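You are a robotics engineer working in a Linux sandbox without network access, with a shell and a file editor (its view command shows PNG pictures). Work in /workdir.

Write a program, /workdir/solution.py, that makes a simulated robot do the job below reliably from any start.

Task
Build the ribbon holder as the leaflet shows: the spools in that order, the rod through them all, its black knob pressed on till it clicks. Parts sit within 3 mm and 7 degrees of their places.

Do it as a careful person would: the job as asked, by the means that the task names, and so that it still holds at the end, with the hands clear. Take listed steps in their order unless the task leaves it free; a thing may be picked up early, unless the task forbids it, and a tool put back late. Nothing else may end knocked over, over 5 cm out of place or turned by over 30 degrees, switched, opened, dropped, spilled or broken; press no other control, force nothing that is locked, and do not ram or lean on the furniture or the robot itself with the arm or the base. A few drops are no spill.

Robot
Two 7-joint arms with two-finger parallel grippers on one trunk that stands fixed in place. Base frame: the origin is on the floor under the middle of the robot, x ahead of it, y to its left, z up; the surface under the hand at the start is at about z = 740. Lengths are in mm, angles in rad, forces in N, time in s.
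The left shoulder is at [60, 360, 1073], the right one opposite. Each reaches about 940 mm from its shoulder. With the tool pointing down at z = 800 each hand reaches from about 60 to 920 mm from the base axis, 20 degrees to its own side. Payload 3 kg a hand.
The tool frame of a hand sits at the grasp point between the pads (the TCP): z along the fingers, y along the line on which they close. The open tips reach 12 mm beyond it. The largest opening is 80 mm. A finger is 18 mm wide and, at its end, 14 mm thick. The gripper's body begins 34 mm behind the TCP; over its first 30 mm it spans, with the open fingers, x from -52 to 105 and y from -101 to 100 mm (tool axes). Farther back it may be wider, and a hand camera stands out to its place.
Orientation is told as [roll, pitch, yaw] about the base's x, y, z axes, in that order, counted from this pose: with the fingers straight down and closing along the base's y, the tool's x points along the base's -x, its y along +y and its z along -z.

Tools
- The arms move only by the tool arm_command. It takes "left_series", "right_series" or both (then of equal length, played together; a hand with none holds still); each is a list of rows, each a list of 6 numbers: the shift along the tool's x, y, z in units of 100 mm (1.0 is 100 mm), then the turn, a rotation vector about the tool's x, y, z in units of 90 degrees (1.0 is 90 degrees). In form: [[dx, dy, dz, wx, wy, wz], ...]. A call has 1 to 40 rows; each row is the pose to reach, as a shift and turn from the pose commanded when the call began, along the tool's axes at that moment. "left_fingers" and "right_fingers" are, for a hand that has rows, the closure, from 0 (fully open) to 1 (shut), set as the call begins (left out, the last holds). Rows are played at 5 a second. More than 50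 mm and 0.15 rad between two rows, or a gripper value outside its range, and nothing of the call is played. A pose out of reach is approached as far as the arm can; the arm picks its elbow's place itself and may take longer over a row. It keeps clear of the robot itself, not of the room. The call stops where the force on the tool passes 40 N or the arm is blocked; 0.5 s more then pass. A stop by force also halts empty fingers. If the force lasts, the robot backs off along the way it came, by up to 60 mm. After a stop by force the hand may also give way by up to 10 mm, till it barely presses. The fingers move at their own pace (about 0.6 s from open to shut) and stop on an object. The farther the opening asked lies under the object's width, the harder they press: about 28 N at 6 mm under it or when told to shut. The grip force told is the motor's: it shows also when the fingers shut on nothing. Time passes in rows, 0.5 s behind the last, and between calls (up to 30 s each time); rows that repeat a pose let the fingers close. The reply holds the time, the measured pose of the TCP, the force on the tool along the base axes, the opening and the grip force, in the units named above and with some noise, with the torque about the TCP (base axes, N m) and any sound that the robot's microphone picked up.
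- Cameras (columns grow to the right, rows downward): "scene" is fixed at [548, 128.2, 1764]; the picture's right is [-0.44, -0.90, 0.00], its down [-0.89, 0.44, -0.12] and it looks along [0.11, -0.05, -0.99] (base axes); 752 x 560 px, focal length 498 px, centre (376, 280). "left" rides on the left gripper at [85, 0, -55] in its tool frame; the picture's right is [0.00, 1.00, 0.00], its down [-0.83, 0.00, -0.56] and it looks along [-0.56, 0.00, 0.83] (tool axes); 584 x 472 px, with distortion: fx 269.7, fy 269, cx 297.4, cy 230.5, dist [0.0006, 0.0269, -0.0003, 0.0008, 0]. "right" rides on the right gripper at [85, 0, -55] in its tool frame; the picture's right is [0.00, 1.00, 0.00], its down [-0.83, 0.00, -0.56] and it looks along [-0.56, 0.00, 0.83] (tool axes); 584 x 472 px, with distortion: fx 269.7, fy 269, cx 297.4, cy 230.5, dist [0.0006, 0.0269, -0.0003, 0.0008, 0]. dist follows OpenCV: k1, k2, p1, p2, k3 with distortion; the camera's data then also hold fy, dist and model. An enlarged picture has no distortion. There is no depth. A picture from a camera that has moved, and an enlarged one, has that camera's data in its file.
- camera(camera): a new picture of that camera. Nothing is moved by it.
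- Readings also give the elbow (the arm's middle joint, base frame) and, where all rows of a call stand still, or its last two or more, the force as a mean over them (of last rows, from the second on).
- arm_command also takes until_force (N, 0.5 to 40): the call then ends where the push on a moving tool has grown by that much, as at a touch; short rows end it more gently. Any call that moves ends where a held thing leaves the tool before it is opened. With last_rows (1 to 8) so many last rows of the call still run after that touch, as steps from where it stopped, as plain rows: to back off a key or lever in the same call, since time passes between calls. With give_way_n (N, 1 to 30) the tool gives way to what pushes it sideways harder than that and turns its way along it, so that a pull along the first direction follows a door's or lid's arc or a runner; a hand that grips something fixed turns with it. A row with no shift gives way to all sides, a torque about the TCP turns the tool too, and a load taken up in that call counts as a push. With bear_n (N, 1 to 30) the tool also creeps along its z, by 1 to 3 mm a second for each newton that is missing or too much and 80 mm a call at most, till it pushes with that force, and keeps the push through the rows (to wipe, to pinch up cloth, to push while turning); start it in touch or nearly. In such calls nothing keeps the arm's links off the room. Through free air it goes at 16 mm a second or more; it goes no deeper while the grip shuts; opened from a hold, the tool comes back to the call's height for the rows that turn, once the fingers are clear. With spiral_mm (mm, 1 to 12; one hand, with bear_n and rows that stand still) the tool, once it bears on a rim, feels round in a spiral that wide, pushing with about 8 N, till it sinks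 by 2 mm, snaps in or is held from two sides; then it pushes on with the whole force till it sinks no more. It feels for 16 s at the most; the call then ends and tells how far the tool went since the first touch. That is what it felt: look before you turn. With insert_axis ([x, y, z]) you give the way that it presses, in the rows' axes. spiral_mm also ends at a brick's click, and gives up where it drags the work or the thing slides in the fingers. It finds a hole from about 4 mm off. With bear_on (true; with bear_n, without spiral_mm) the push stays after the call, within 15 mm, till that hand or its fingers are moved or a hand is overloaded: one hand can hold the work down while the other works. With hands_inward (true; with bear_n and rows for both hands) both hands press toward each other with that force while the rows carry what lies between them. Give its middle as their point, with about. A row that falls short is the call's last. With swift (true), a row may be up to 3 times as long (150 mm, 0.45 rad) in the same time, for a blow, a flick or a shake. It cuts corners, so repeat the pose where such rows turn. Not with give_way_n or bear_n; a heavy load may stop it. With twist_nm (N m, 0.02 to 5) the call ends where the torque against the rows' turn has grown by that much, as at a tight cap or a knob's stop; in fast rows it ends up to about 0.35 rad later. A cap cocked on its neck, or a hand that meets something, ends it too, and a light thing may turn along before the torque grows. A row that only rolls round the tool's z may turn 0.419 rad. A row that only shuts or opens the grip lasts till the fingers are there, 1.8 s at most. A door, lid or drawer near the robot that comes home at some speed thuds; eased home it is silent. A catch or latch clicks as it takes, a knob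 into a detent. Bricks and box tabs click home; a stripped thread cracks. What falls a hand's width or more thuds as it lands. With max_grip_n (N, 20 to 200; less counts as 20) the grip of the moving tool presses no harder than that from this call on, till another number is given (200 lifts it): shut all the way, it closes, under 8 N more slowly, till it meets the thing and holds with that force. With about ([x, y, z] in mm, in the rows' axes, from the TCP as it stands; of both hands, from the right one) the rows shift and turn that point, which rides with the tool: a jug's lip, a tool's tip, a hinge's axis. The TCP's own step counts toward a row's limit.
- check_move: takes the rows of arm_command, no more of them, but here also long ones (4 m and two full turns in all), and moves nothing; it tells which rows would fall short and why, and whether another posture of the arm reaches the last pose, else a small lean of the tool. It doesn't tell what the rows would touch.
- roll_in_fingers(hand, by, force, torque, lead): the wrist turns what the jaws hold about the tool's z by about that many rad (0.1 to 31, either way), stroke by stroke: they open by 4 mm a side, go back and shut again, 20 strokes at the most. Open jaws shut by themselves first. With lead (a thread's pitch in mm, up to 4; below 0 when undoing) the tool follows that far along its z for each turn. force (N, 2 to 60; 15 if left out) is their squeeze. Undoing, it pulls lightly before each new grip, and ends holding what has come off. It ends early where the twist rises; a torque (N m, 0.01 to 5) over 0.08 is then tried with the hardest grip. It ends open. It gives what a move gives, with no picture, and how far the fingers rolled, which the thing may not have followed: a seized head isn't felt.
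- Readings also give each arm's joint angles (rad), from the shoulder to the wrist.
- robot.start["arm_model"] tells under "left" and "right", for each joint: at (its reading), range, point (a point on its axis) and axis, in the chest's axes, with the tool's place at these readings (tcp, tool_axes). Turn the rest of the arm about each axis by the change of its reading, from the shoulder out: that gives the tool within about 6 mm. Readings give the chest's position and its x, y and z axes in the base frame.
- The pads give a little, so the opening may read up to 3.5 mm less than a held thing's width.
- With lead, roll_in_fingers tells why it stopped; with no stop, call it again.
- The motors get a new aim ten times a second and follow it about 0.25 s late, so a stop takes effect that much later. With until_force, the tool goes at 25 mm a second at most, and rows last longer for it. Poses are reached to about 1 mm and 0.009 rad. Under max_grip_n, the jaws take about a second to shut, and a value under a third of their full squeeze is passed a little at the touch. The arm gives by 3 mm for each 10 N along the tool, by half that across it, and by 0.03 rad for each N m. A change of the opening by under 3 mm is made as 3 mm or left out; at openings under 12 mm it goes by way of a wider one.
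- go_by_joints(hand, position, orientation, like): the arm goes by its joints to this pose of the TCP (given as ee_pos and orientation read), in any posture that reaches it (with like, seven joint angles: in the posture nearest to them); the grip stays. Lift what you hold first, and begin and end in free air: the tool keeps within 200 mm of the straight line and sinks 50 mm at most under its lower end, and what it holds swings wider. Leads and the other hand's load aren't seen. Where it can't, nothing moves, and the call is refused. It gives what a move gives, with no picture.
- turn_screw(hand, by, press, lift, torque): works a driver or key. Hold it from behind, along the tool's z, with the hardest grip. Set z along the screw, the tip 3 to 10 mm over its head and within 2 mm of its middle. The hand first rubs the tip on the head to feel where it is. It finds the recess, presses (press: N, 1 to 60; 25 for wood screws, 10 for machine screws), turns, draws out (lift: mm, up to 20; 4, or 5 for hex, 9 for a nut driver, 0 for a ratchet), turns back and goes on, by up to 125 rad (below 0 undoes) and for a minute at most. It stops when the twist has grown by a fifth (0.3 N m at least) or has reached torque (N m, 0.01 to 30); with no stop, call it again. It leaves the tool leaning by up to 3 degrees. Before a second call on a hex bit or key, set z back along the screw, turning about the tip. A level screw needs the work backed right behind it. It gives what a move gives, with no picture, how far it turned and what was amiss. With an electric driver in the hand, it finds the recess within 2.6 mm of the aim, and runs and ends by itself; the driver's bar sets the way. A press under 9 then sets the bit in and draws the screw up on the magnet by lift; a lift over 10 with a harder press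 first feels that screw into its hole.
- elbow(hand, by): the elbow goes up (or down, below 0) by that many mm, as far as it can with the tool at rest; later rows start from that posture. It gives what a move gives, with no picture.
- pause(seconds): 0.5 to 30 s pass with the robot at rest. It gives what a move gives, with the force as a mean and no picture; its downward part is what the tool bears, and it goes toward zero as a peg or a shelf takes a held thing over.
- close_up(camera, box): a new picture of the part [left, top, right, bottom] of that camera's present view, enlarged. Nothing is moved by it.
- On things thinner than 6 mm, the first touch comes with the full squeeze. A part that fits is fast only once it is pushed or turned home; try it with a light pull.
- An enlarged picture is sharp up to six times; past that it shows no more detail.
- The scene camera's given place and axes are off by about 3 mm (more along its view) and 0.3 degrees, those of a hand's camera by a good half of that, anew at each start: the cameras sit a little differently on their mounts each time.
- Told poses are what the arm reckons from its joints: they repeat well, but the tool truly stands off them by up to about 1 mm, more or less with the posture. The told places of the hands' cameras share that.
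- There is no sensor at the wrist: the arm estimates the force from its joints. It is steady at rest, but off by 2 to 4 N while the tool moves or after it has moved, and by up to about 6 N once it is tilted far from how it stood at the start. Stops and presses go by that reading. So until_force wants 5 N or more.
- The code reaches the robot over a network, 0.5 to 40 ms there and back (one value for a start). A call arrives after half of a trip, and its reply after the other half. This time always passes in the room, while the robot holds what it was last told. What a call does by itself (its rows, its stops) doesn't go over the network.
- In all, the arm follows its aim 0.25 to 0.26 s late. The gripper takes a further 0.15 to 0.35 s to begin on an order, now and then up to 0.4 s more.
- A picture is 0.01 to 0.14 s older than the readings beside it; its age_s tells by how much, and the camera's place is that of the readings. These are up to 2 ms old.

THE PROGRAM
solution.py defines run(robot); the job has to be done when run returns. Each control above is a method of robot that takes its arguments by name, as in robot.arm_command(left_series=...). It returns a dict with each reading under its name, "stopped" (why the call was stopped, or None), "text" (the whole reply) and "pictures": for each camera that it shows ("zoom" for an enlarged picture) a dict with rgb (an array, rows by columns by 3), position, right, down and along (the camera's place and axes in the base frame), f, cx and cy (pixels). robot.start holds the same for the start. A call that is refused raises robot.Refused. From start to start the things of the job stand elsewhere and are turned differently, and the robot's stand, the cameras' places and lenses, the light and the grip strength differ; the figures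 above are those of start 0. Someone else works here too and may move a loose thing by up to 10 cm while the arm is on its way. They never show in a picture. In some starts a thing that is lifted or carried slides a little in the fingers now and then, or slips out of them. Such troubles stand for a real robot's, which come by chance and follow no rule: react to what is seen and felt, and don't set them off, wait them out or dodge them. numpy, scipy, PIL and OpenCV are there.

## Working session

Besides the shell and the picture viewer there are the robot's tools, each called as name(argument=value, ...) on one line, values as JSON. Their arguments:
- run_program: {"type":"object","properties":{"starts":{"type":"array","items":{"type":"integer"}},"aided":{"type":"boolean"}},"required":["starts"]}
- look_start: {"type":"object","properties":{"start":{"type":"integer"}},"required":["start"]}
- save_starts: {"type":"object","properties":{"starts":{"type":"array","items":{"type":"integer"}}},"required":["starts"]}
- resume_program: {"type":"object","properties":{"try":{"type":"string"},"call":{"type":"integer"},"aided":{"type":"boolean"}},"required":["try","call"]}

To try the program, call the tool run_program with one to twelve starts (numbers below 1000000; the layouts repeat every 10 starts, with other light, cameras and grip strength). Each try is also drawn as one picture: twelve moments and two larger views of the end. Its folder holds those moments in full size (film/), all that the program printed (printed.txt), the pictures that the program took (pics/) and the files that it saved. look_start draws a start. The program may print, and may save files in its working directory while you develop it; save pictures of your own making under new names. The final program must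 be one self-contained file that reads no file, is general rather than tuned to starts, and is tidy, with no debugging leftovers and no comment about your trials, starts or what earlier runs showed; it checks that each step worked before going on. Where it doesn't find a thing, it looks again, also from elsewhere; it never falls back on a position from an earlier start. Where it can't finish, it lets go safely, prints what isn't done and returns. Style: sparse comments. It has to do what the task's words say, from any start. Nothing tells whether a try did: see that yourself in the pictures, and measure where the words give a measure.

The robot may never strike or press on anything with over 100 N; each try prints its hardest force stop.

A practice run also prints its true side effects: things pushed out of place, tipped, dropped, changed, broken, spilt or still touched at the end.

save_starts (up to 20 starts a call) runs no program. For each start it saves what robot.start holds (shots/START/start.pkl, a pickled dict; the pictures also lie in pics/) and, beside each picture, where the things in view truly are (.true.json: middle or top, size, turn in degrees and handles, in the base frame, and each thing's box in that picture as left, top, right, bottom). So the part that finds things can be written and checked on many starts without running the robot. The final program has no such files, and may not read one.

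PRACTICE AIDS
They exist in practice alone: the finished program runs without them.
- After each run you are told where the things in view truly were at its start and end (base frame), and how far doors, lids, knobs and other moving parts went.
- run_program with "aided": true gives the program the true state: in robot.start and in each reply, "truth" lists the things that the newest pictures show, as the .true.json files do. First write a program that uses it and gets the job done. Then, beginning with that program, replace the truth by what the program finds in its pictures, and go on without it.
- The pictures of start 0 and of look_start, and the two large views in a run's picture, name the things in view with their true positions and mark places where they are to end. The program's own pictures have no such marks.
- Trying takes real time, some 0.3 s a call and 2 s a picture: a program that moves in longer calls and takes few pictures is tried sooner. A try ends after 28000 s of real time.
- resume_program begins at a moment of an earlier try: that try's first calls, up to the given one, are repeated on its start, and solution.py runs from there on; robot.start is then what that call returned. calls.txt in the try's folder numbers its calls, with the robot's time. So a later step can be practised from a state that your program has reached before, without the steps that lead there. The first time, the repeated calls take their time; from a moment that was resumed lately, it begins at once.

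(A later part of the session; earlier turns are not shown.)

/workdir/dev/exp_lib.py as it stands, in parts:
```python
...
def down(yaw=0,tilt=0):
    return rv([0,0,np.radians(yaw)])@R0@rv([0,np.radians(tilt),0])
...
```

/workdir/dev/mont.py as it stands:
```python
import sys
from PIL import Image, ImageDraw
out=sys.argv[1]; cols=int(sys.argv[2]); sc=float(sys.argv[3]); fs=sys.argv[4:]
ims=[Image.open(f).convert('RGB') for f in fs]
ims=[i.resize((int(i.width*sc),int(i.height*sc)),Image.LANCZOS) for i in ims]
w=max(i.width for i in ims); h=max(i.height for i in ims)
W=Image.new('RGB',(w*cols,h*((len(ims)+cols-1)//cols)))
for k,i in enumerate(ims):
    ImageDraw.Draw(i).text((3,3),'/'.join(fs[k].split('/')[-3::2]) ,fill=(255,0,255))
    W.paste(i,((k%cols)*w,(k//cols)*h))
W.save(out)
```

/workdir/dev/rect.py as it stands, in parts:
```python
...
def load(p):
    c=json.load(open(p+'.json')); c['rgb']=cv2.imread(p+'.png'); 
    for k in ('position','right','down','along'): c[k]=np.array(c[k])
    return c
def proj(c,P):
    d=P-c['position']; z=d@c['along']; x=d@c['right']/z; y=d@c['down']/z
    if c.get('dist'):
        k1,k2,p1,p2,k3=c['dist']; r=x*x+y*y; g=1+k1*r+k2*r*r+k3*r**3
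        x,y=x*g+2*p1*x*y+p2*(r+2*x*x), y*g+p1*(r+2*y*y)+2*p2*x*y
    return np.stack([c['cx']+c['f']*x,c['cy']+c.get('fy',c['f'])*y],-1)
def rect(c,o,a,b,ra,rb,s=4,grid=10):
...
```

View /tmp/b.png

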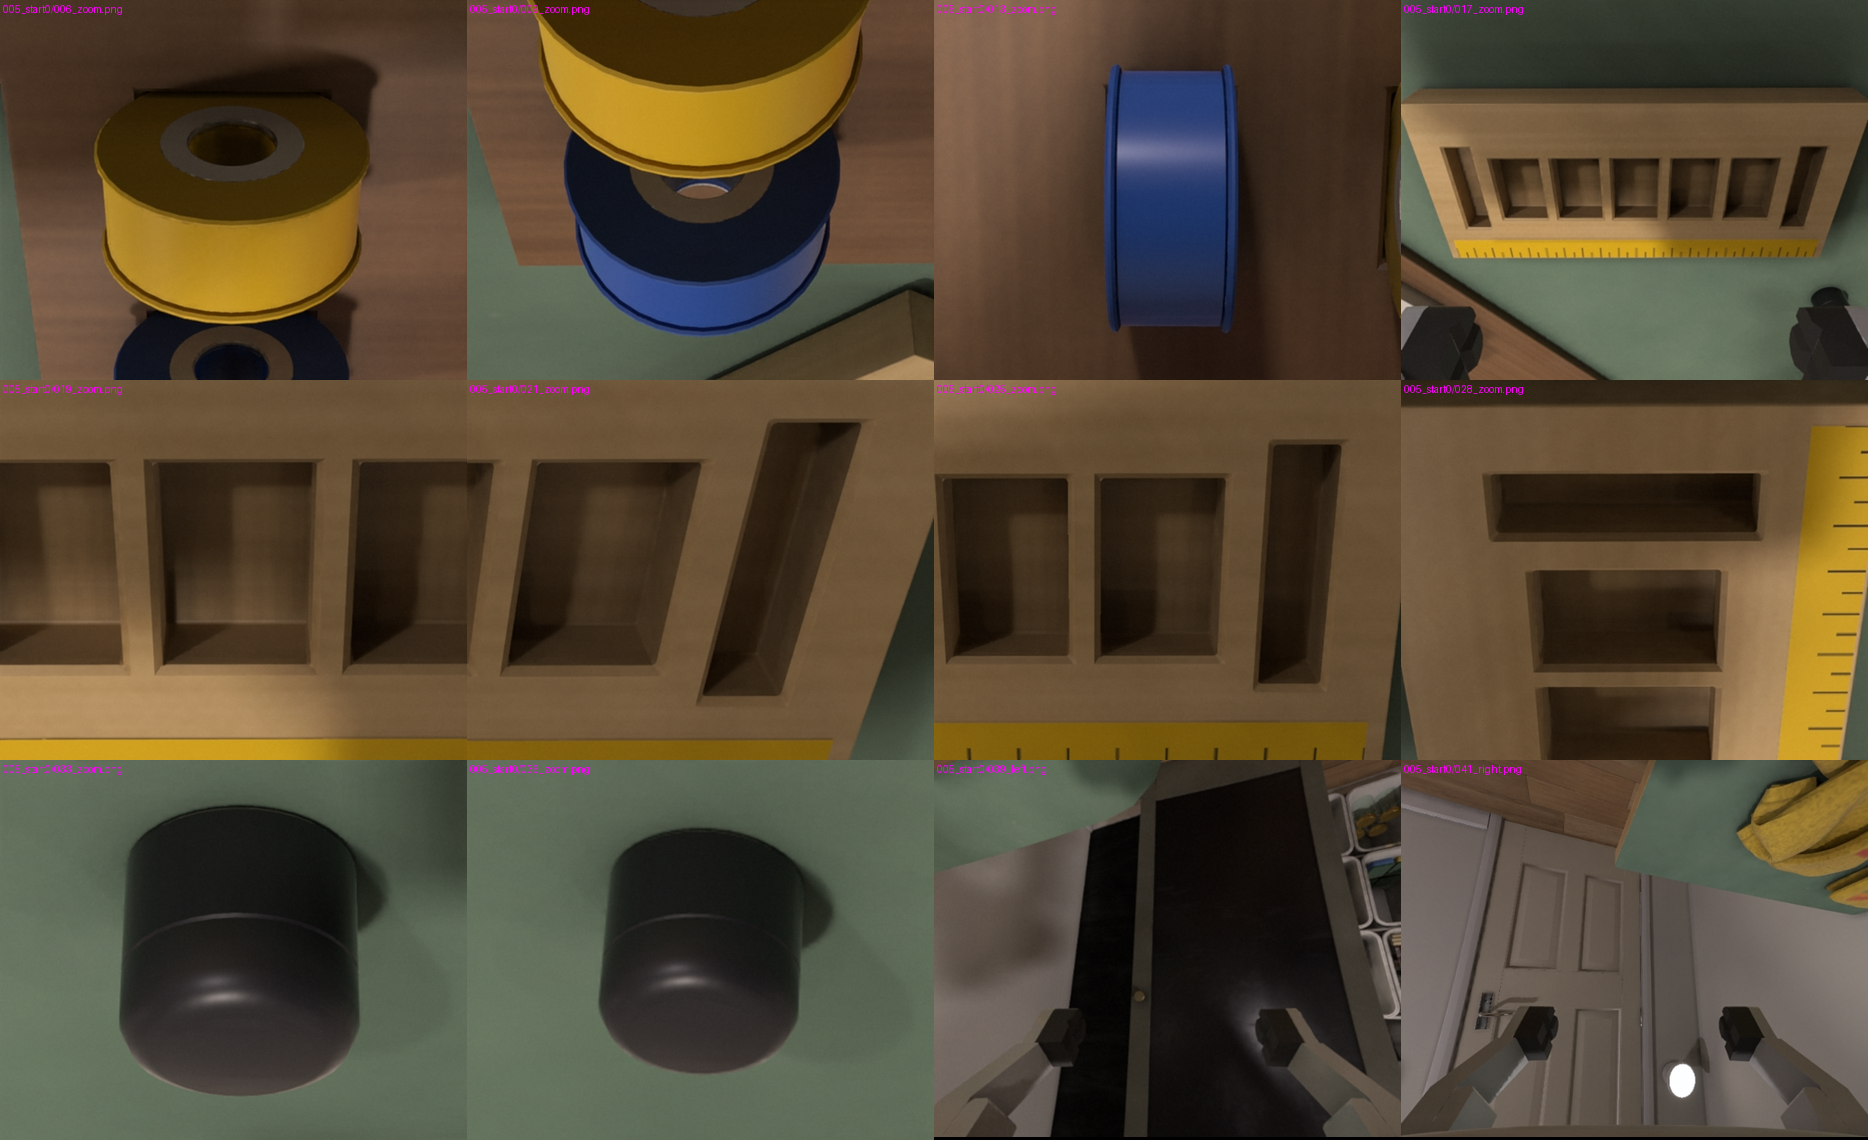

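```bash
cd /workdir; cat > /tmp/r.py <<'E'
import sys; sys.path.insert(0,'dev')
from rect import *
def br(im,g=1.6): return np.clip(im*g,0,255).astype(np.uint8)
ax=np.array([np.cos(np.radians(51)),np.sin(np.radians(51)),0]); ay=np.cross([0,0,1],ax)
L=lambda n,r='005':load(f'runs/{r}_start0/pics/{n:03d}_zoom')
a=rect(L(17),[733,63,762],ax,ay,(-110,110),(-50,50),8,0)
b=rect(L(21),[733,63,762],ax,ay,(40,110),(-35,35),12,5)
c=rect(L(17,'004'),[727,-127,760],[np.cos(.052),np.sin(.052),0],[-np.sin(.052),np.cos(.052),0],(-50,50),(-35,35),9,5)
c=np.vstack([c,np.zeros((840-c.shape[0],900,3),np.uint8)])
cv2.imwrite('/tmp/a.png',np.vstack([br(a)[:,:1740],np.hstack([br(b),c])]))
# profiles
g=cv2.cvtColor(rect(L(6,'002'),[733,63,762],ax,ay,(-120,120),(-60,60),10,0),cv2.COLOR_BGR2GRAY).astype(float)
from scipy.signal import find_peaks
from scipy.ndimage import gaussian_filter1d as gf
def pk(p,o,s=10,h=.3):
    d=gf(p,1.5,order=1); i,_=find_peaks(abs(d),height=h); return [(round(k/s+o,1),round(d[k],1)) for k in i]
def show(x): print(' '.join(f'{a}({b})' for a,b in x))
show(pk(g[550:650].mean(0),-120))
show(pk(g[:,1150:1250].mean(1),-60))
g=cv2.cvtColor(rect(L(17),[733,63,762],ax,ay,(-120,120),(-60,60),10,0),cv2.COLOR_BGR2GRAY).astype(float)
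show(pk(g[550:650].mean(0),-120))
show(pk(g[:,1120:1280].mean(1),-60,h=.2))
show(pk(g[:,2000:2030].mean(1),-60,h=.2))
E
python3 /tmp/r.py
```

```text
-105.0(-1.6) -104.4(13.5) -103.8(-1.4) -92.4(1.6) -91.9(-12.4) -91.3(2.5) -90.5(-12.7) -89.9(7.4) -89.1(1.8) -88.3(0.5) -87.5(0.5) -81.0(0.3) -80.2(0.5) -79.4(0.4) -78.9(-1.1) -78.3(8.9) -77.8(-2.0) -77.1(4.3) -76.6(-0.5) -71.8(1.9) -71.2(-13.7) -70.5(3.4) -69.9(-15.1) -69.4(6.7) -67.5(0.6) -66.5(0.5) -66.1(0.5) -60.6(0.5) -59.9(0.5) -59.0(0.4) -52.7(-0.3) -52.2(-0.4) -49.9(-0.5) -48.0(0.5) -47.6(-1.9) -47.1(6.6) -46.6(-1.1) -45.8(4.9) -45.3(-0.6) -42.8(1.9) -42.2(-12.8) -41.6(4.1) -41.1(-14.5) -40.5(3.8) -40.1(4.0) -38.5(0.6) -37.3(0.5) -36.5(0.4) -32.2(0.3) -31.3(0.5) -30.5(0.4) -23.5(-0.3) -21.4(-0.4) -19.4(0.6) -18.8(-4.0) -18.1(8.9) -17.5(-1.8) -16.8(5.0) -16.3(-0.6) -13.8(1.6) -13.2(-11.7) -12.6(2.9) -12.1(-10.3) -11.3(4.6) -9.8(0.6) -9.3(0.6) -8.0(0.4) -3.4(0.3) -2.4(0.5) -1.5(0.3) 5.6(-0.4) 7.4(-0.3) 9.3(1.0) 9.9(-4.5) 10.8(9.9) 11.4(-1.7) 12.1(5.0) 12.7(-0.7) 15.2(1.5) 15.7(-11.6) 16.3(3.0) 16.9(-9.9) 17.6(5.1) 19.3(0.5) 21.1(0.3) 25.9(0.3) 27.0(0.4) 33.0(-0.3) 34.7(-0.4) 36.1(-0.3) 38.0(0.6) 38.5(-4.0) 39.2(-1.1) 39.8(9.9) 40.4(-1.6) 41.1(4.6) 41.7(-0.8) 44.2(1.4) 44.7(-10.6) 45.3(2.5) 45.8(-9.1) 46.5(4.9) 48.5(0.6) 55.8(0.3) 61.3(-0.4) 63.5(-0.4) 64.0(-0.4) 66.6(1.3) 67.2(-5.3) 68.1(-1.3) 68.7(11.0) 69.3(-1.6) 70.1(4.7) 70.7(-0.6) 75.5(1.3) 76.0(-10.5) 76.6(2.0) 77.1(-7.6) 77.7(3.2) 79.4(0.5) 87.1(1.1) 87.6(-4.7) 88.2(0.4) 88.8(-1.3) 89.4(12.0) 89.9(-1.7) 90.7(3.9) 91.3(-0.5) 102.5(1.3) 103.2(-18.2) 103.9(2.0) 104.6(3.6) 106.5(0.4) 108.6(0.3)
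-59.5(-0.4) -58.2(-0.4) -56.8(-0.4) -42.8(-1.6) -42.2(14.7) -41.5(-1.8) -37.5(1.3) -37.0(-0.3) -34.3(1.2) -29.0(0.4) -28.5(-2.2) -18.7(-0.3) -16.2(0.8) -15.6(-5.2) -14.7(1.8) -14.1(-12.6) -13.5(1.3) -12.6(-1.0) -11.9(6.8) -11.3(-0.8) -5.5(0.3) 1.5(0.3) 4.4(0.5) 11.8(-0.5) 12.7(-0.3) 18.4(-0.4) 19.9(-0.5) 21.1(-0.4) 21.7(2.6) 22.2(-1.5) 22.7(10.2) 23.3(-1.5) 27.6(0.4) 30.1(-0.4) 35.7(-0.3) 45.7(0.3) 47.6(-0.5) 48.9(1.7) 49.5(-14.9) 50.1(1.2) 50.9(-0.4) 52.1(-1.7) 52.7(0.7) 54.1(0.4)
-119.5(3.5) -106.0(6.6) -105.0(-0.3) -94.3(0.4) -93.3(-5.9) -92.3(0.6) -91.3(-6.8) -89.6(-0.6) -87.0(-0.6) -85.9(-1.4) -84.5(3.0) -82.2(0.5) -81.0(0.3) -78.9(4.8) -78.0(-0.6) -76.3(-0.3) -75.3(-0.4) -74.7(-0.4) -72.1(-5.7) -71.2(0.4) -70.3(-3.4) -68.5(-0.3) -66.2(-1.3) -65.4(1.8) -64.2(1.3) -62.5(0.4) -61.6(0.5) -61.0(0.3) -56.1(0.8) -55.3(0.8) -49.7(-0.4) -48.3(-0.3) -47.1(2.6) -43.5(0.3) -42.4(-5.5) -41.6(0.5) -40.8(-2.5) -39.8(-0.4) -38.4(-2.2) -37.5(1.0) -35.9(1.0) -34.5(0.6) -33.0(0.5) -28.9(0.6) -28.4(0.6) -27.6(0.7) -26.1(0.4) -21.9(-0.4) -21.2(-0.3) -20.1(-0.3) -18.6(-0.4) -17.6(4.1) -16.6(-1.0) -12.8(-4.6) -10.6(-2.6) -9.7(0.9) -8.5(0.8) -7.8(0.6) -6.8(0.5) -5.7(0.6) -1.1(0.5) 0.0(0.5) 0.5(0.5) 5.3(-0.5) 5.8(-0.4) 7.3(-0.3) 8.7(-0.6) 10.3(-0.4) 11.5(3.5) 16.9(-5.0) 18.1(-3.8) 19.1(0.4) 22.0(0.4) 27.6(1.1) 34.7(-0.3) 35.4(-0.3) 37.7(-0.4) 38.8(0.8) 41.3(4.3) 42.8(0.7) 46.6(-4.4) 47.5(-3.9) 48.5(0.5) 49.5(0.5) 55.1(1.1) 62.6(-0.3) 63.8(-0.3) 64.5(-0.3) 66.3(0.3) 69.4(0.3) 70.8(4.6) 78.9(-4.9) 86.0(2.0) 86.8(-0.3) 90.2(0.6) 91.8(4.8) 105.3(0.3) 106.5(-6.7) 107.5(0.4) 113.9(0.5) 114.6(0.5) 115.2(0.5) 118.8(-1.6) 119.5(-1.6)
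-50.7(-0.4) -50.1(-0.4) -49.3(-0.4) -48.9(-0.4) -47.9(-0.7) -46.7(5.4) -45.1(-0.6) -42.3(0.7) -38.9(0.3) -35.0(-0.9) -32.7(-0.9) -31.1(0.9) -26.2(-0.3) -23.0(-0.4) -21.0(0.2) -19.5(-2.2) -18.3(0.2) -17.2(-5.8) -15.3(-0.3) -13.3(-0.3) -11.7(-0.5) -10.8(-0.3) -9.3(4.3) -8.0(-0.9) -6.2(-0.4) -5.8(-0.4) -2.8(-0.2) 0.3(-0.4) 0.7(-0.3) 1.4(-0.4) 2.5(-0.3) 4.7(-0.3) 5.2(-0.2) 13.2(-0.2) 13.6(-0.2) 14.6(-0.6) 15.1(-0.7) 15.6(-0.7) 17.9(-0.3) 19.2(5.5) 20.6(-0.2) 24.3(0.3) 24.9(0.2) 26.8(-0.3) 27.6(-0.2) 30.6(0.2) 43.1(0.2) 45.3(-0.3) 47.4(-3.4) 49.3(-0.3) 51.3(-0.5) 52.6(-0.2) 53.4(0.3) 54.3(-3.8) 55.3(0.5) 56.6(0.5) 58.1(0.2)
-56.6(-0.2) -56.1(-0.3) -54.3(-0.3) -52.2(-0.3) -51.5(-0.3) -50.2(-0.3) -48.5(-0.4) -48.1(-0.5) -46.6(0.6) -45.5(-0.7) -38.5(1.0) -32.4(-0.6) -25.5(-1.5) -24.4(0.5) -23.1(-4.5) -21.1(-0.3) -20.6(-0.5) -20.1(-0.5) -19.5(-0.3) -18.8(-0.3) -18.3(-0.4) -17.2(-0.2) -16.8(-0.2) -15.6(-0.3) -14.6(0.3) -14.0(0.3) -13.5(0.2) -12.6(0.4) -11.7(0.2) -8.5(0.3) -1.9(0.3) 0.8(0.2) 2.0(-0.2) 3.1(0.3) 6.9(-0.2) 7.5(0.2) 13.6(-0.2) 15.9(-0.3) 21.7(-0.2) 23.2(-0.3) 24.6(-0.4) 25.8(5.6) 27.4(-0.2) 30.8(0.2) 31.7(0.3) 35.6(0.3) 38.8(0.3) 42.3(-0.4) 45.4(-0.3) 46.0(-0.2) 46.8(0.8) 47.7(-4.3) 49.0(-0.5) 53.0(-0.3) 54.7(-3.7) 55.6(0.8) 57.5(0.3) 59.1(0.5)
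```

View /tmp/a.png

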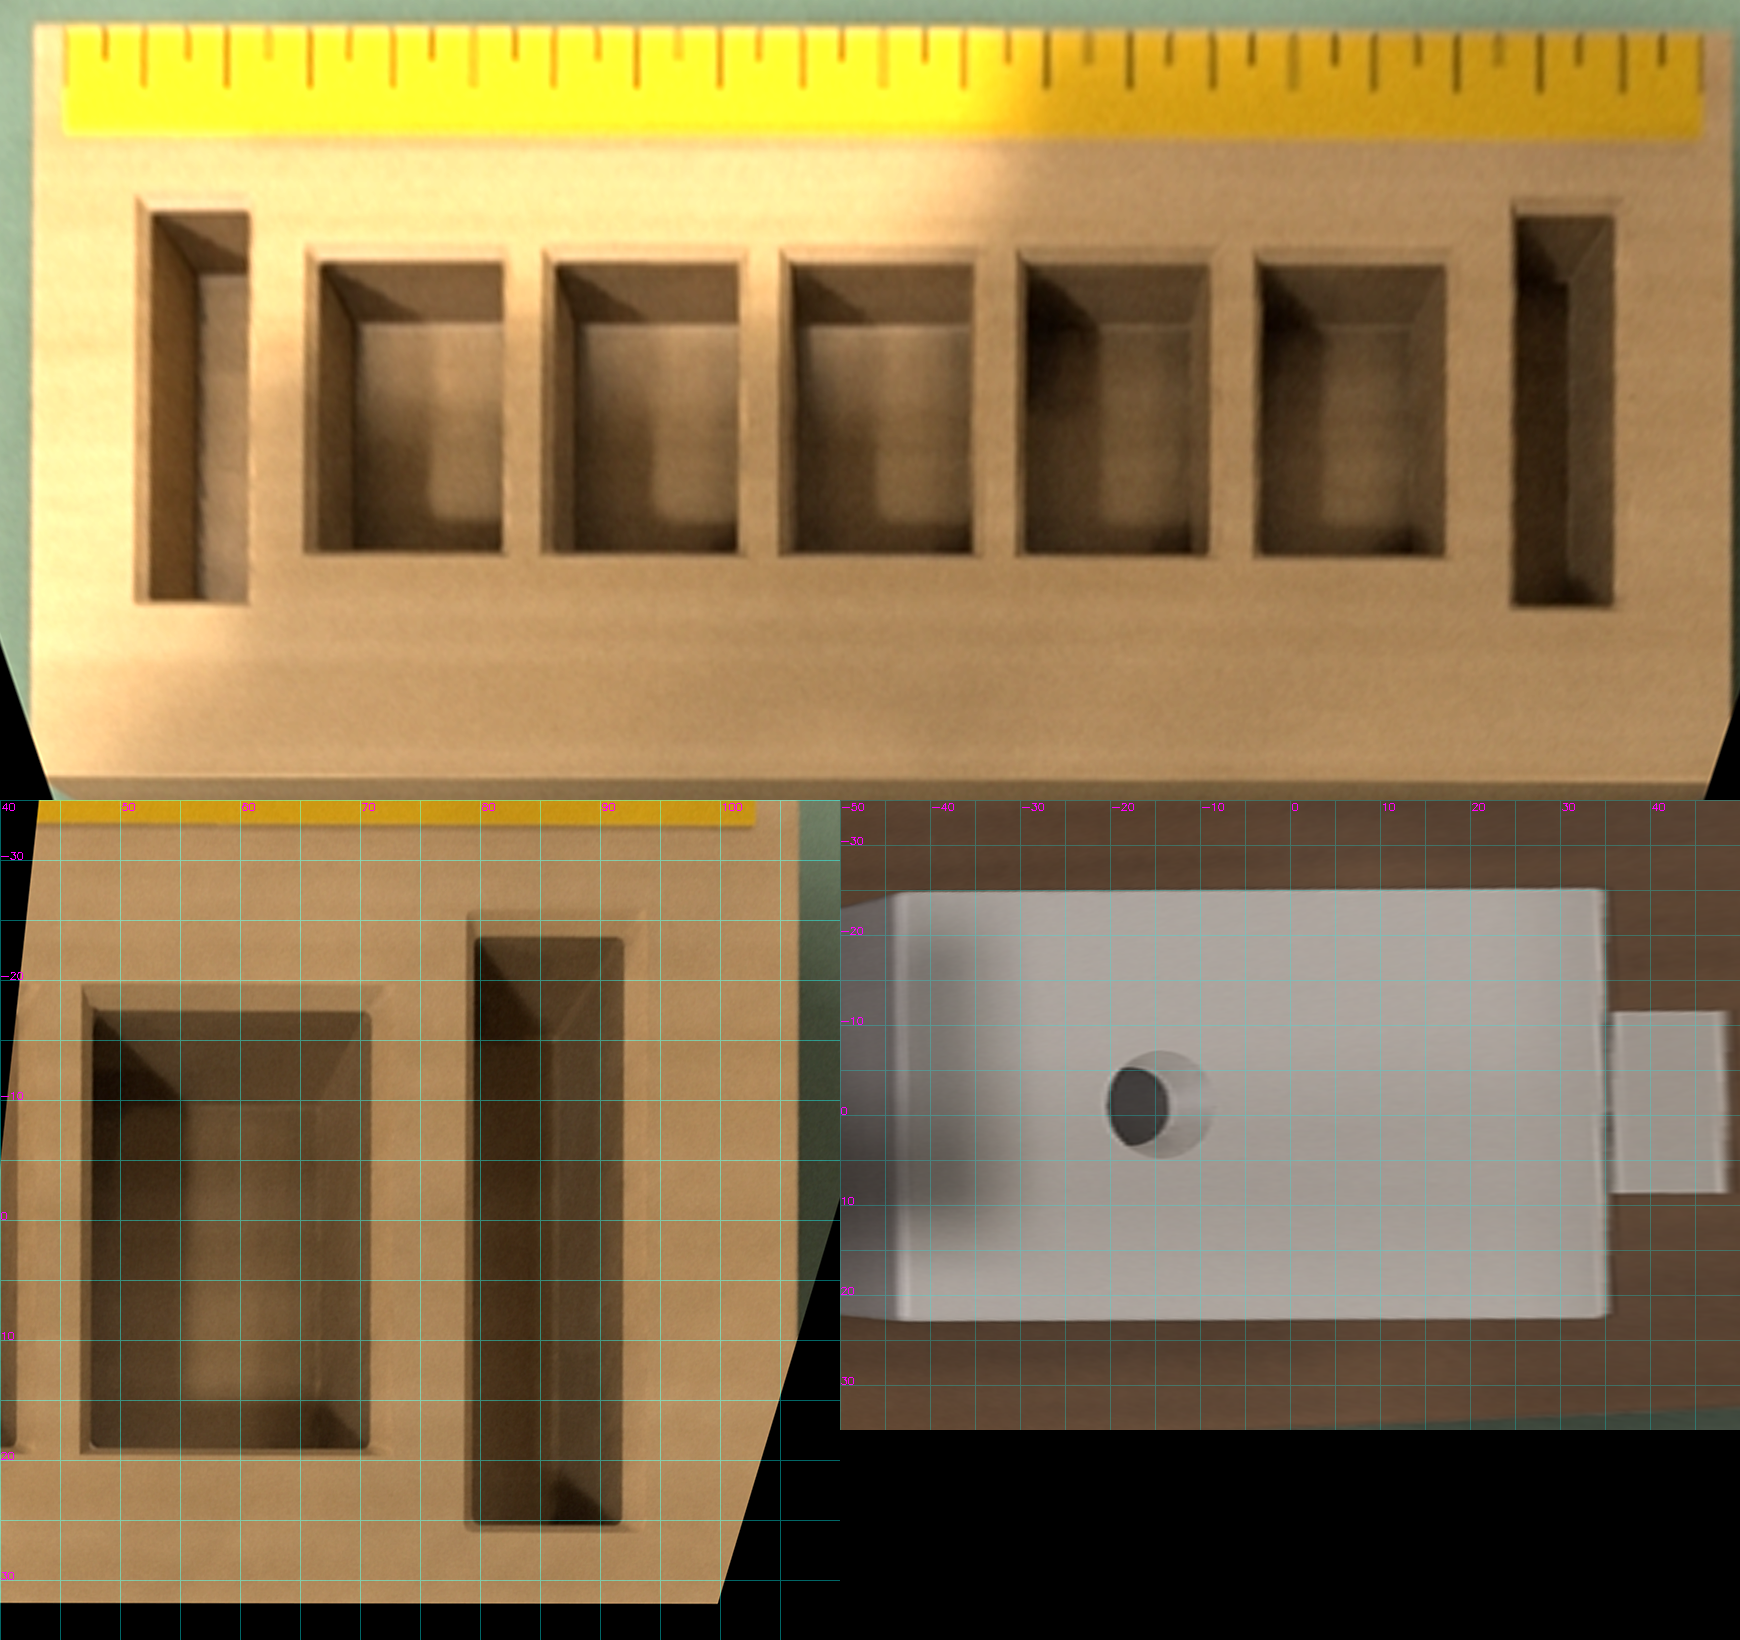

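```bash
cd /workdir
cat > /tmp/c.py <<'E'
import sys; sys.path.insert(0,'dev')
from rect import *
import pickle, collections
import matplotlib; matplotlib.use('Agg'); import matplotlib.pyplot as plt
E
python3 -c "import matplotlib" ; cat > /tmp/c.py <<'E'
import sys; sys.path.insert(0,'dev')
from rect import *
import pickle, collections
D=collections.defaultdict(list)
for s in range(20):
    d=pickle.load(open(f'shots/{s}/start.pkl','rb'))
    th=json.load(open(f'shots/{s}/pics/000_scene.true.json'))['things']
    for cam in ('scene','left','right'):
        c=d['pictures'][cam]; im=cv2.GaussianBlur(c['rgb'].astype(np.float32),(0,0),.7)
        L=np.log(im+4); F=np.stack([L[...,0]-L[...,1],L[...,2]-L[...,1],L[...,1]],-1)
        g=(F[...,0]<-.1)&(F[...,1]<.05)&(F[...,1]>-.45)
        ref=np.median(F[g],0); D['table '+cam].append(ref)
        if cam!='scene': continue
        def at(P,n):
            u=proj(c,np.array(P,float)); 
            if 0<u[0]<751 and 0<u[1]<559: D[n].append(F[int(u[1]),int(u[0])]-ref)
        k=0
        for t in th:
            C=np.array(t['centre']); y=np.radians(t.get('yaw',0)); ax=np.array([np.cos(y),np.sin(y),0]); ay=np.cross([0,0,1],ax); n=t['name']; Z=np.array([0,0,1])
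            if n=='ribbon holder base': at(C+11*Z+33*ay,'wood'); at(C+11*Z-37*ay,'ruler'); at(C,'pocket')
            if 'ribbon spool' in n: at(C+22*Z,'spool%d'%k); k+=1
            if n=='end panel': at(C+6*Z+10*ax,'panel')
            if n=='top rail': at(C+6*Z,'rail')
            if n=='rod knob': at(C+4*Z,'knob')
            if n=='spool rod': at(C+95*-ay,'rodhead')
            if n=='reel board': at(C+8*Z-70*ay+60*ax,'reelb')
            if n=='holder parts board': at(C-4*Z+110*ay+30*ax,'partsb')
np.set_printoptions(precision=2,suppress=True)
for n,v in D.items():
    v=np.array(v); print(f'{n:12s}',len(v),np.median(v,0),np.percentile(v,10,0),np.percentile(v,90,0), (v.min(0),v.max(0)) if 'table' in n else '')
E
python3 /tmp/c.py
```

```text
table scene  20 [-0.14 -0.2   4.61] [-0.18 -0.23  4.49] [-0.11 -0.16  4.72] (array([-0.2 , -0.26,  4.46], dtype=float32), array([-0.1 , -0.12,  4.86], dtype=float32))
wood         20 [ 0.33 -0.16  0.38] [ 0.32 -0.17  0.32] [ 0.34 -0.14  0.42] 
ruler        20 [ 0.36 -1.01  0.44] [ 0.35 -1.17  0.39] [ 0.38 -0.68  0.49] 
pocket       20 [ 0.37 -0.16 -0.04] [ 0.35 -0.18 -0.13] [ 0.38 -0.14  0.06] 
spool0       20 [ 1.37  0.14 -0.9 ] [ 0.97  0.12 -0.97] [ 1.46  0.16 -0.39] 
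spool1       20 [ 0.38 -1.29  0.33] [ 0.33 -1.49  0.07] [ 0.41 -0.48  0.41] 
spool2       20 [-0.53 -0.54 -0.02] [-0.59 -0.58 -0.12] [-0.42 -0.43  0.17] 
spool3       20 [-0.31  0.79 -0.38] [-0.42  0.64 -0.61] [-0.06  0.82 -0.08] 
spool4       20 [ 0.83  0.46 -0.12] [ 0.76  0.41 -0.21] [0.86 0.48 0.06] 
panel        40 [0.19 0.12 0.58] [0.19 0.1  0.44] [0.2  0.13 0.65] 
rodhead      20 [ 0.46 -0.25 -0.04] [ 0.2  -0.31 -0.38] [0.5  0.13 0.35] 
rail         20 [ 0.35 -0.18  0.29] [ 0.33 -0.21  0.19] [ 0.37 -0.15  0.38] 
knob         20 [ 0.2   0.17 -0.61] [ 0.17  0.13 -1.03] [ 0.23  0.19 -0.36] 
partsb       20 [ 0.44 -0.13 -0.23] [ 0.42 -0.15 -0.29] [ 0.45 -0.12 -0.19] 
reelb        16 [ 0.42 -0.09 -0.22] [ 0.39 -0.13 -0.3 ] [ 0.44 -0.06 -0.08] 
table left   20 [-0.15 -0.19  4.77] [-0.18 -0.24  4.66] [-0.11 -0.14  5.05] (array([-0.19, -0.25,  4.6 ], dtype=float32), array([-0.1 , -0.12,  5.2 ], dtype=float32))
table right  20 [-0.15 -0.19  4.66] [-0.17 -0.25  4.57] [-0.12 -0.17  4.86] (array([-0.19, -0.28,  4.18], dtype=float32), array([-0.1 , -0.13,  4.92], dtype=float32))Traceback (most recent call last):
  File "<string>", line 1, in <module>
    import matplotlib
ModuleNotFoundError: No module named 'matplotlib'
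```

```bash
cd /workdir; cat > /tmp/r.py <<'E'
import sys; sys.path.insert(0,'dev')
from rect import *
import pickle
from scipy.spatial.transform import Rotation as Rot
rows=[]
for s,h in ((0,'right'),(2,'left'),(8,'right')):
    d=pickle.load(open(f'shots/{s}/start.pkl','rb')); c=d['pictures'][h]; c['rgb']=c['rgb'][...,::-1].copy()
    R=Rot.from_euler('xyz',d[h+'_orientation']).as_matrix()@np.diag([-1,1,-1]); p=np.array(d[h+'_ee_pos'])
    if s==0: print(R.T@(c['position']-p),R.T@c['along'])
    a=rect(c,p+R@[9,0,0],R[:,1],-R[:,2],(-68,-30),(-16,26),10,5)
    b=rect(c,p+R@[9,0,0],R[:,1],-R[:,2],(30,68),(-16,26),10,5)
    rows.append(np.hstack([a,b]))
c=load('runs/003_start0/pics/022_right')
a=cv2.resize(c['rgb'][290:395,202:392],None,fx=4,fy=4,interpolation=cv2.INTER_CUBIC)
rows.append(a)
im=np.vstack([np.hstack(rows[:2]),np.hstack(rows[2:])])
cv2.imwrite('/tmp/a.png',(255*(im/255)**.7).astype(np.uint8))
E
python3 /tmp/r.py
```

```text
[ 84.3         -0.65439969 -54.3993728 ] [-5.62100000e-01  4.27100062e-04  8.27099986e-01]Traceback (most recent call last):
  File "/tmp/r.py", line 10, in <module>
    a=rect(c,p+R@[9,0,0],R[:,1],-R[:,2],(-68,-30),(-16,26),10,5)
  File "/workdir/dev/rect.py", line 15, in rect
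    uv=(proj(c,P)-.5).astype(np.float32)
        ~~~~^^^^^
  File "/workdir/dev/rect.py", line 8, in proj
    if c.get('dist'):
       ~~~~~^^^^^^^^
ValueError: The truth value of an array with more than one element is ambiguous. Use a.any() or a.all()
```

View /tmp/a.png

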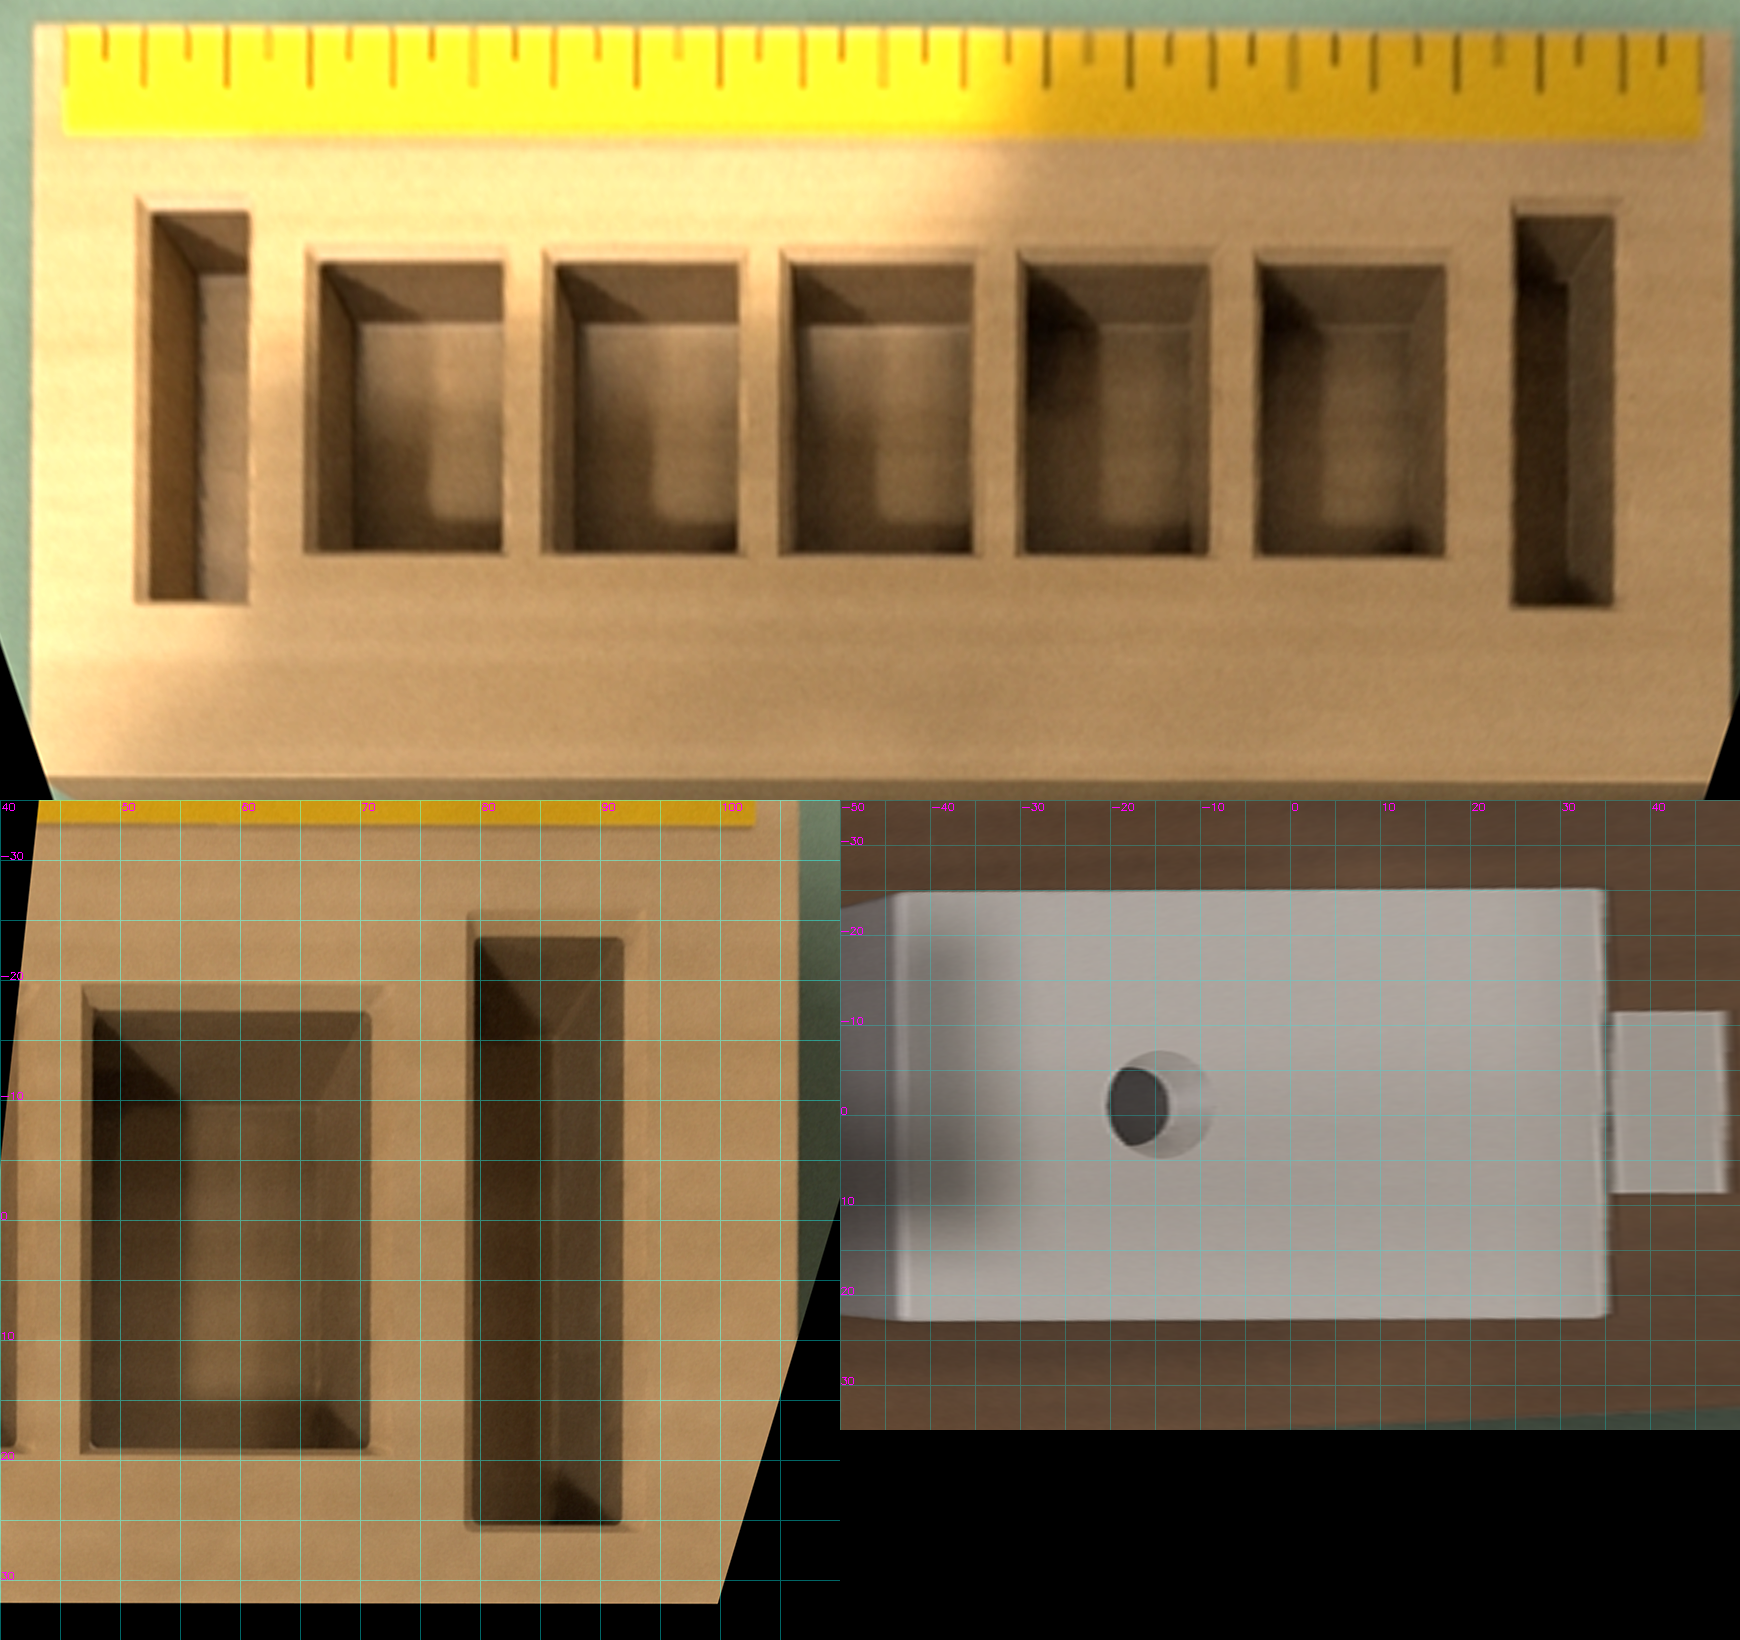

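```bash
cd /workdir; sed -i "s/if c.get('dist'):/if c.get('dist') is not None:/" dev/rect.py; rm /tmp/a.png; python3 /tmp/r.py; python3 - <<'E'
import pickle,numpy as np
from scipy.spatial.transform import Rotation as Rot
np.set_printoptions(precision=2,suppress=True)
for s in range(0,20,3):
    d=pickle.load(open(f'shots/{s}/start.pkl','rb'))
    o=[]
    for h in ('left','right'):
        c=d['pictures'][h]
        R=Rot.from_euler('xyz',d[h+'_orientation']).as_matrix()@np.diag([-1,1,-1]); p=np.array(d[h+'_ee_pos'])
        o+= [R.T@(c['position']-p),R.T@c['along']*100,c['cx'],c['cy']]
    print(*o)
E
```

```text
[ 84.3         -0.65439969 -54.3993728 ] [-5.62100000e-01  4.27100062e-04  8.27099986e-01]
[ 84.6   0.5 -55.5] [-56.18   0.03  82.73] 297.4 230.5 [ 84.3   -0.65 -54.4 ] [-56.21   0.04  82.71] 297.4 230.5
[ 84.4   0.7 -55.1] [-56.08   0.04  82.79] 297.4 230.5 [ 84.7  -0.2 -54.6] [-56.05   0.05  82.82] 297.4 230.5
[ 85.5  -0.5 -55.4] [-56.25  -0.06  82.69] 297.4 230.5 [ 85.71   0.63 -54.33] [-56.4    0.02  82.58] 297.4 230.5
[ 84.8   0.8 -55.2] [-56.31   0.1   82.64] 297.4 230.5 [ 84.1  -0.9 -54.4] [-56.24   0.11  82.69] 297.4 230.5
[ 85.9  -0.6 -55.5] [-56.26   0.03  82.67] 297.4 230.5 [ 86.1   0.9 -54.4] [-56.25  -0.02  82.68] 297.4 230.5
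[ 84.6   -0.61 -55.3 ] [-56.33   0.27  82.63] 297.4 230.5 [ 85.6  -0.9 -54.7] [-56.3    0.12  82.65] 297.4 230.5
[ 84.3  -1.  -55.4] [-56.23   0.04  82.69] 297.4 230.5 [ 85.89  -0.61 -54.27] [-56.17   0.08  82.73] 297.4 230.5
```

View /tmp/a.png

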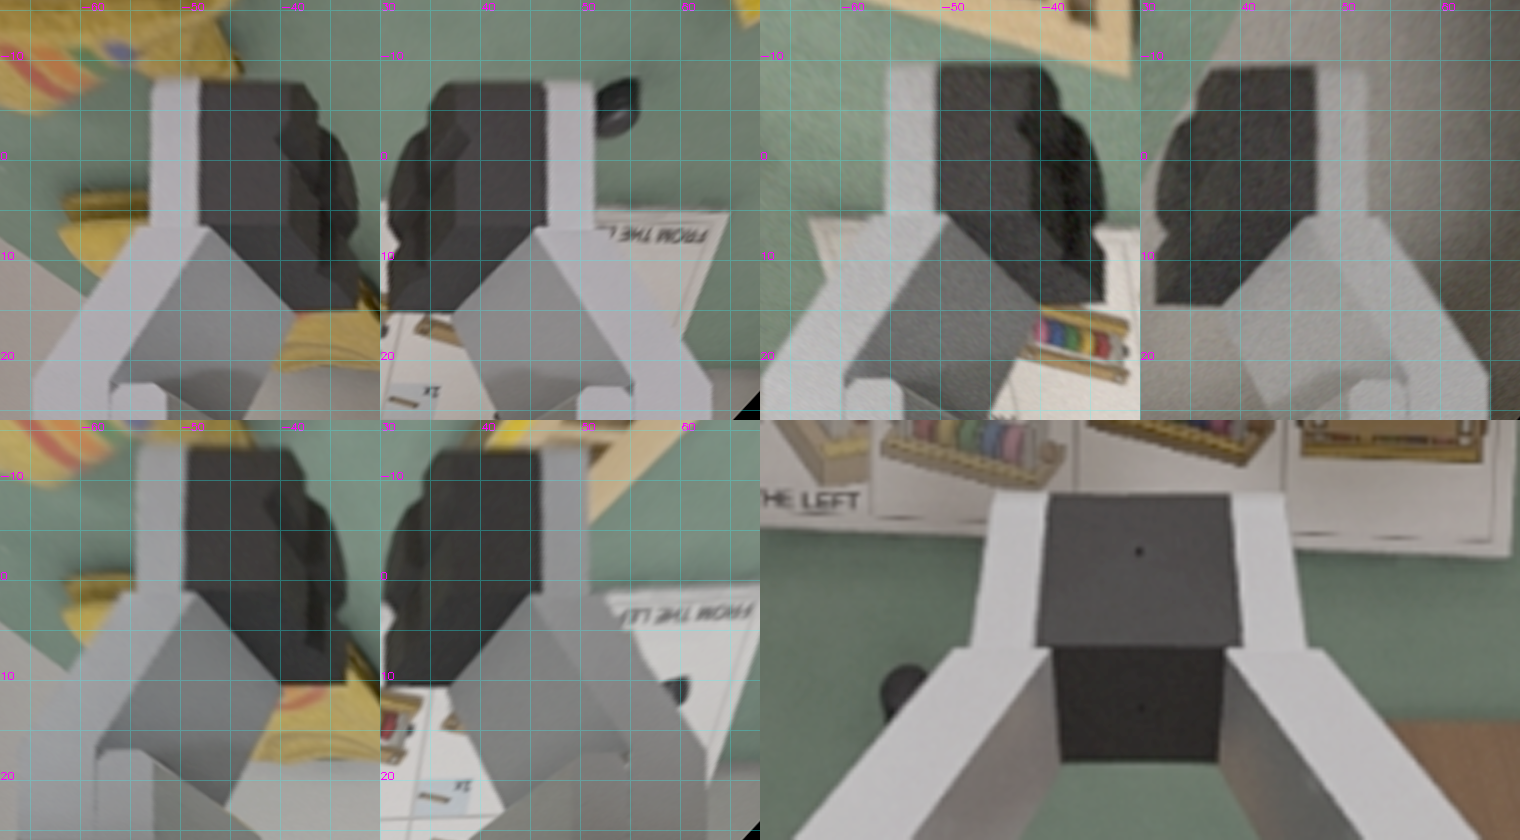

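```bash
cd /workdir; cat > /tmp/r.py <<'E'
import sys,re,glob; sys.path.insert(0,'dev')
from rect import *
import pickle
from scipy.spatial.transform import Rotation as Rot
from scipy.ndimage import map_coordinates, gaussian_filter1d
np.set_printoptions(precision=2,suppress=True)
L=[l for l in open('runs/005_start0/printed.txt') if l.startswith('left t')]
for n,i in ((5,0),(8,1),(12,2),(16,4),(24,5),(27,6),(32,8),(35,9),(39,10)):
    c=load(f'runs/005_start0/pics/{n:03d}_left'); m=re.findall(r'\[[^\]]*\]',L[i]); p=np.array(eval(m[0])); R=Rot.from_euler('xyz',eval(m[1])).as_matrix()@np.diag([-1,1,-1])
    print(R.T@(c['position']-p),R.T@c['along']*100,R.T@c['right']*100)
# pad edges, camera at nominal mount
al=np.array([-.5622,0,.827]); rt=np.array([0,1.,0]); dn=np.cross(al,rt)
out=[]
for s in range(20):
    d=pickle.load(open(f'shots/{s}/start.pkl','rb'))
    for h in ('left','right'):
        c=dict(d['pictures'][h]); R=Rot.from_euler('xyz',d[h+'_orientation']).as_matrix()@np.diag([-1,1,-1]); p=np.array(d[h+'_ee_pos'])
        told=R.T@(c['position']-p)
        c.update(position=np.array([85,0,-55.]),along=al,right=rt,down=dn)
        g=np.log(cv2.cvtColor(c['rgb'],cv2.COLOR_RGB2GRAY).astype(float)+5)
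        row=[]
        for sg in (-1,1):
            Y,Z=np.meshgrid(np.arange(38,62,.1),np.arange(-18,20,.1))
            uv=proj(c,np.stack([Y*0+9,sg*Y,Z],-1))-.5
            im=np.exp(map_coordinates(g,[uv[...,1],uv[...,0]],order=1))
            from scipy.ndimage import gaussian_filter
            gy=gaussian_filter(np.log(im),3,order=(0,1)); gz=gaussian_filter(np.log(im),3,order=(1,0))
            K=np.zeros((161,101),np.float32); K2=K.copy()
            K[90:160,75]=1
            for k in range(15,70): K2[75-k,int(round(75-1.5*10-k*.93))]=1
            sc=cv2.matchTemplate(gy.astype(np.float32),K,cv2.TM_CCORR)+cv2.matchTemplate((gy-gz).astype(np.float32),K2,cv2.TM_CCORR)*.7 
            i,j=np.unravel_index(sc.argmax(),sc.shape); row+=[38+(j+75)*.1,-18+(i+75)*.1]
        out.append(np.r_[row,told-[85,0,-55]])
out=np.array(out); print(out[:6]); print(out.mean(0),out.std(0)); print(np.median(out,0))
f=np.c_[(out[:,0]+out[:,2])/2,(out[:,2]-out[:,0])/2,(out[:,1]+out[:,3])/2,out[:,1]-out[:,3],out[:,4:]]
print(f.mean(0),f.std(0)); print(np.corrcoef(f.T))
E
python3 /tmp/r.py
```

```text
[ 85.59   0.58 -55.47] [-56.12   0.04  82.76] [  0.11 100.     0.03]
[ 85.47   0.76 -55.48] [-56.19  -0.03  82.72] [  0.07 100.     0.09]
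[ 84.54   0.74 -55.52] [-56.26   0.07  82.66] [  0.01 100.    -0.07]
[ 85.42   0.93 -55.13] [-56.1    0.06  82.78] [  0.   100.    -0.08]
[ 85.16   0.88 -55.51] [-56.08   0.01  82.79] [ -0.03 100.    -0.02]
[ 85.93   0.05 -55.1 ] [-56.11  -0.07  82.78] [  0.02 100.     0.09]
[ 84.81   0.53 -54.85] [-56.22   0.05  82.69] [ -0.03 100.01  -0.08]
[ 84.58   0.78 -55.13] [-56.19  -0.02  82.71] [ -0.06 100.    -0.01]
[ 84.47  -0.15 -54.81] [-56.4    0.01  82.58] [ -0.03 100.    -0.05]
[[50.9  -8.6  49.3  -8.7  -0.4   0.5  -0.5 ]
 [48.   -7.   47.7  -7.1  -0.7  -0.65  0.6 ]
 [47.3  -6.1  48.8  -6.   -0.51 -0.74 -0.67]
 [47.9  -4.5  47.9  -4.7   1.25 -0.1   0.91]
 [51.1  -5.5  46.7  -6.1   0.11  0.83 -0.13]
 [50.1  -3.   49.   -3.3  -0.7   0.17  0.6 ]]
[49.37 -5.44 48.83 -5.54  0.12 -0.16  0.12] [1.16 1.34 1.34 1.3  0.71 0.69 0.53]
[49.2  -5.55 48.9  -5.6   0.21 -0.48  0.13]
[49.1  -0.27 -5.49  0.1   0.12 -0.16  0.12] [0.82 0.95 1.31 0.23 0.71 0.69 0.53]
[[ 1.    0.14 -0.13 -0.18 -0.07  0.22  0.03]
 [ 0.14  1.   -0.21 -0.64 -0.06  0.06  0.03]
 [-0.13 -0.21  1.    0.17  0.05  0.05  0.07]
 [-0.18 -0.64  0.17  1.    0.04  0.06 -0.02]
 [-0.07 -0.06  0.05  0.04  1.    0.06  0.17]
 [ 0.22  0.06  0.05  0.06  0.06  1.    0.12]
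 [ 0.03  0.03  0.07 -0.02  0.17  0.12  1.  ]]
```

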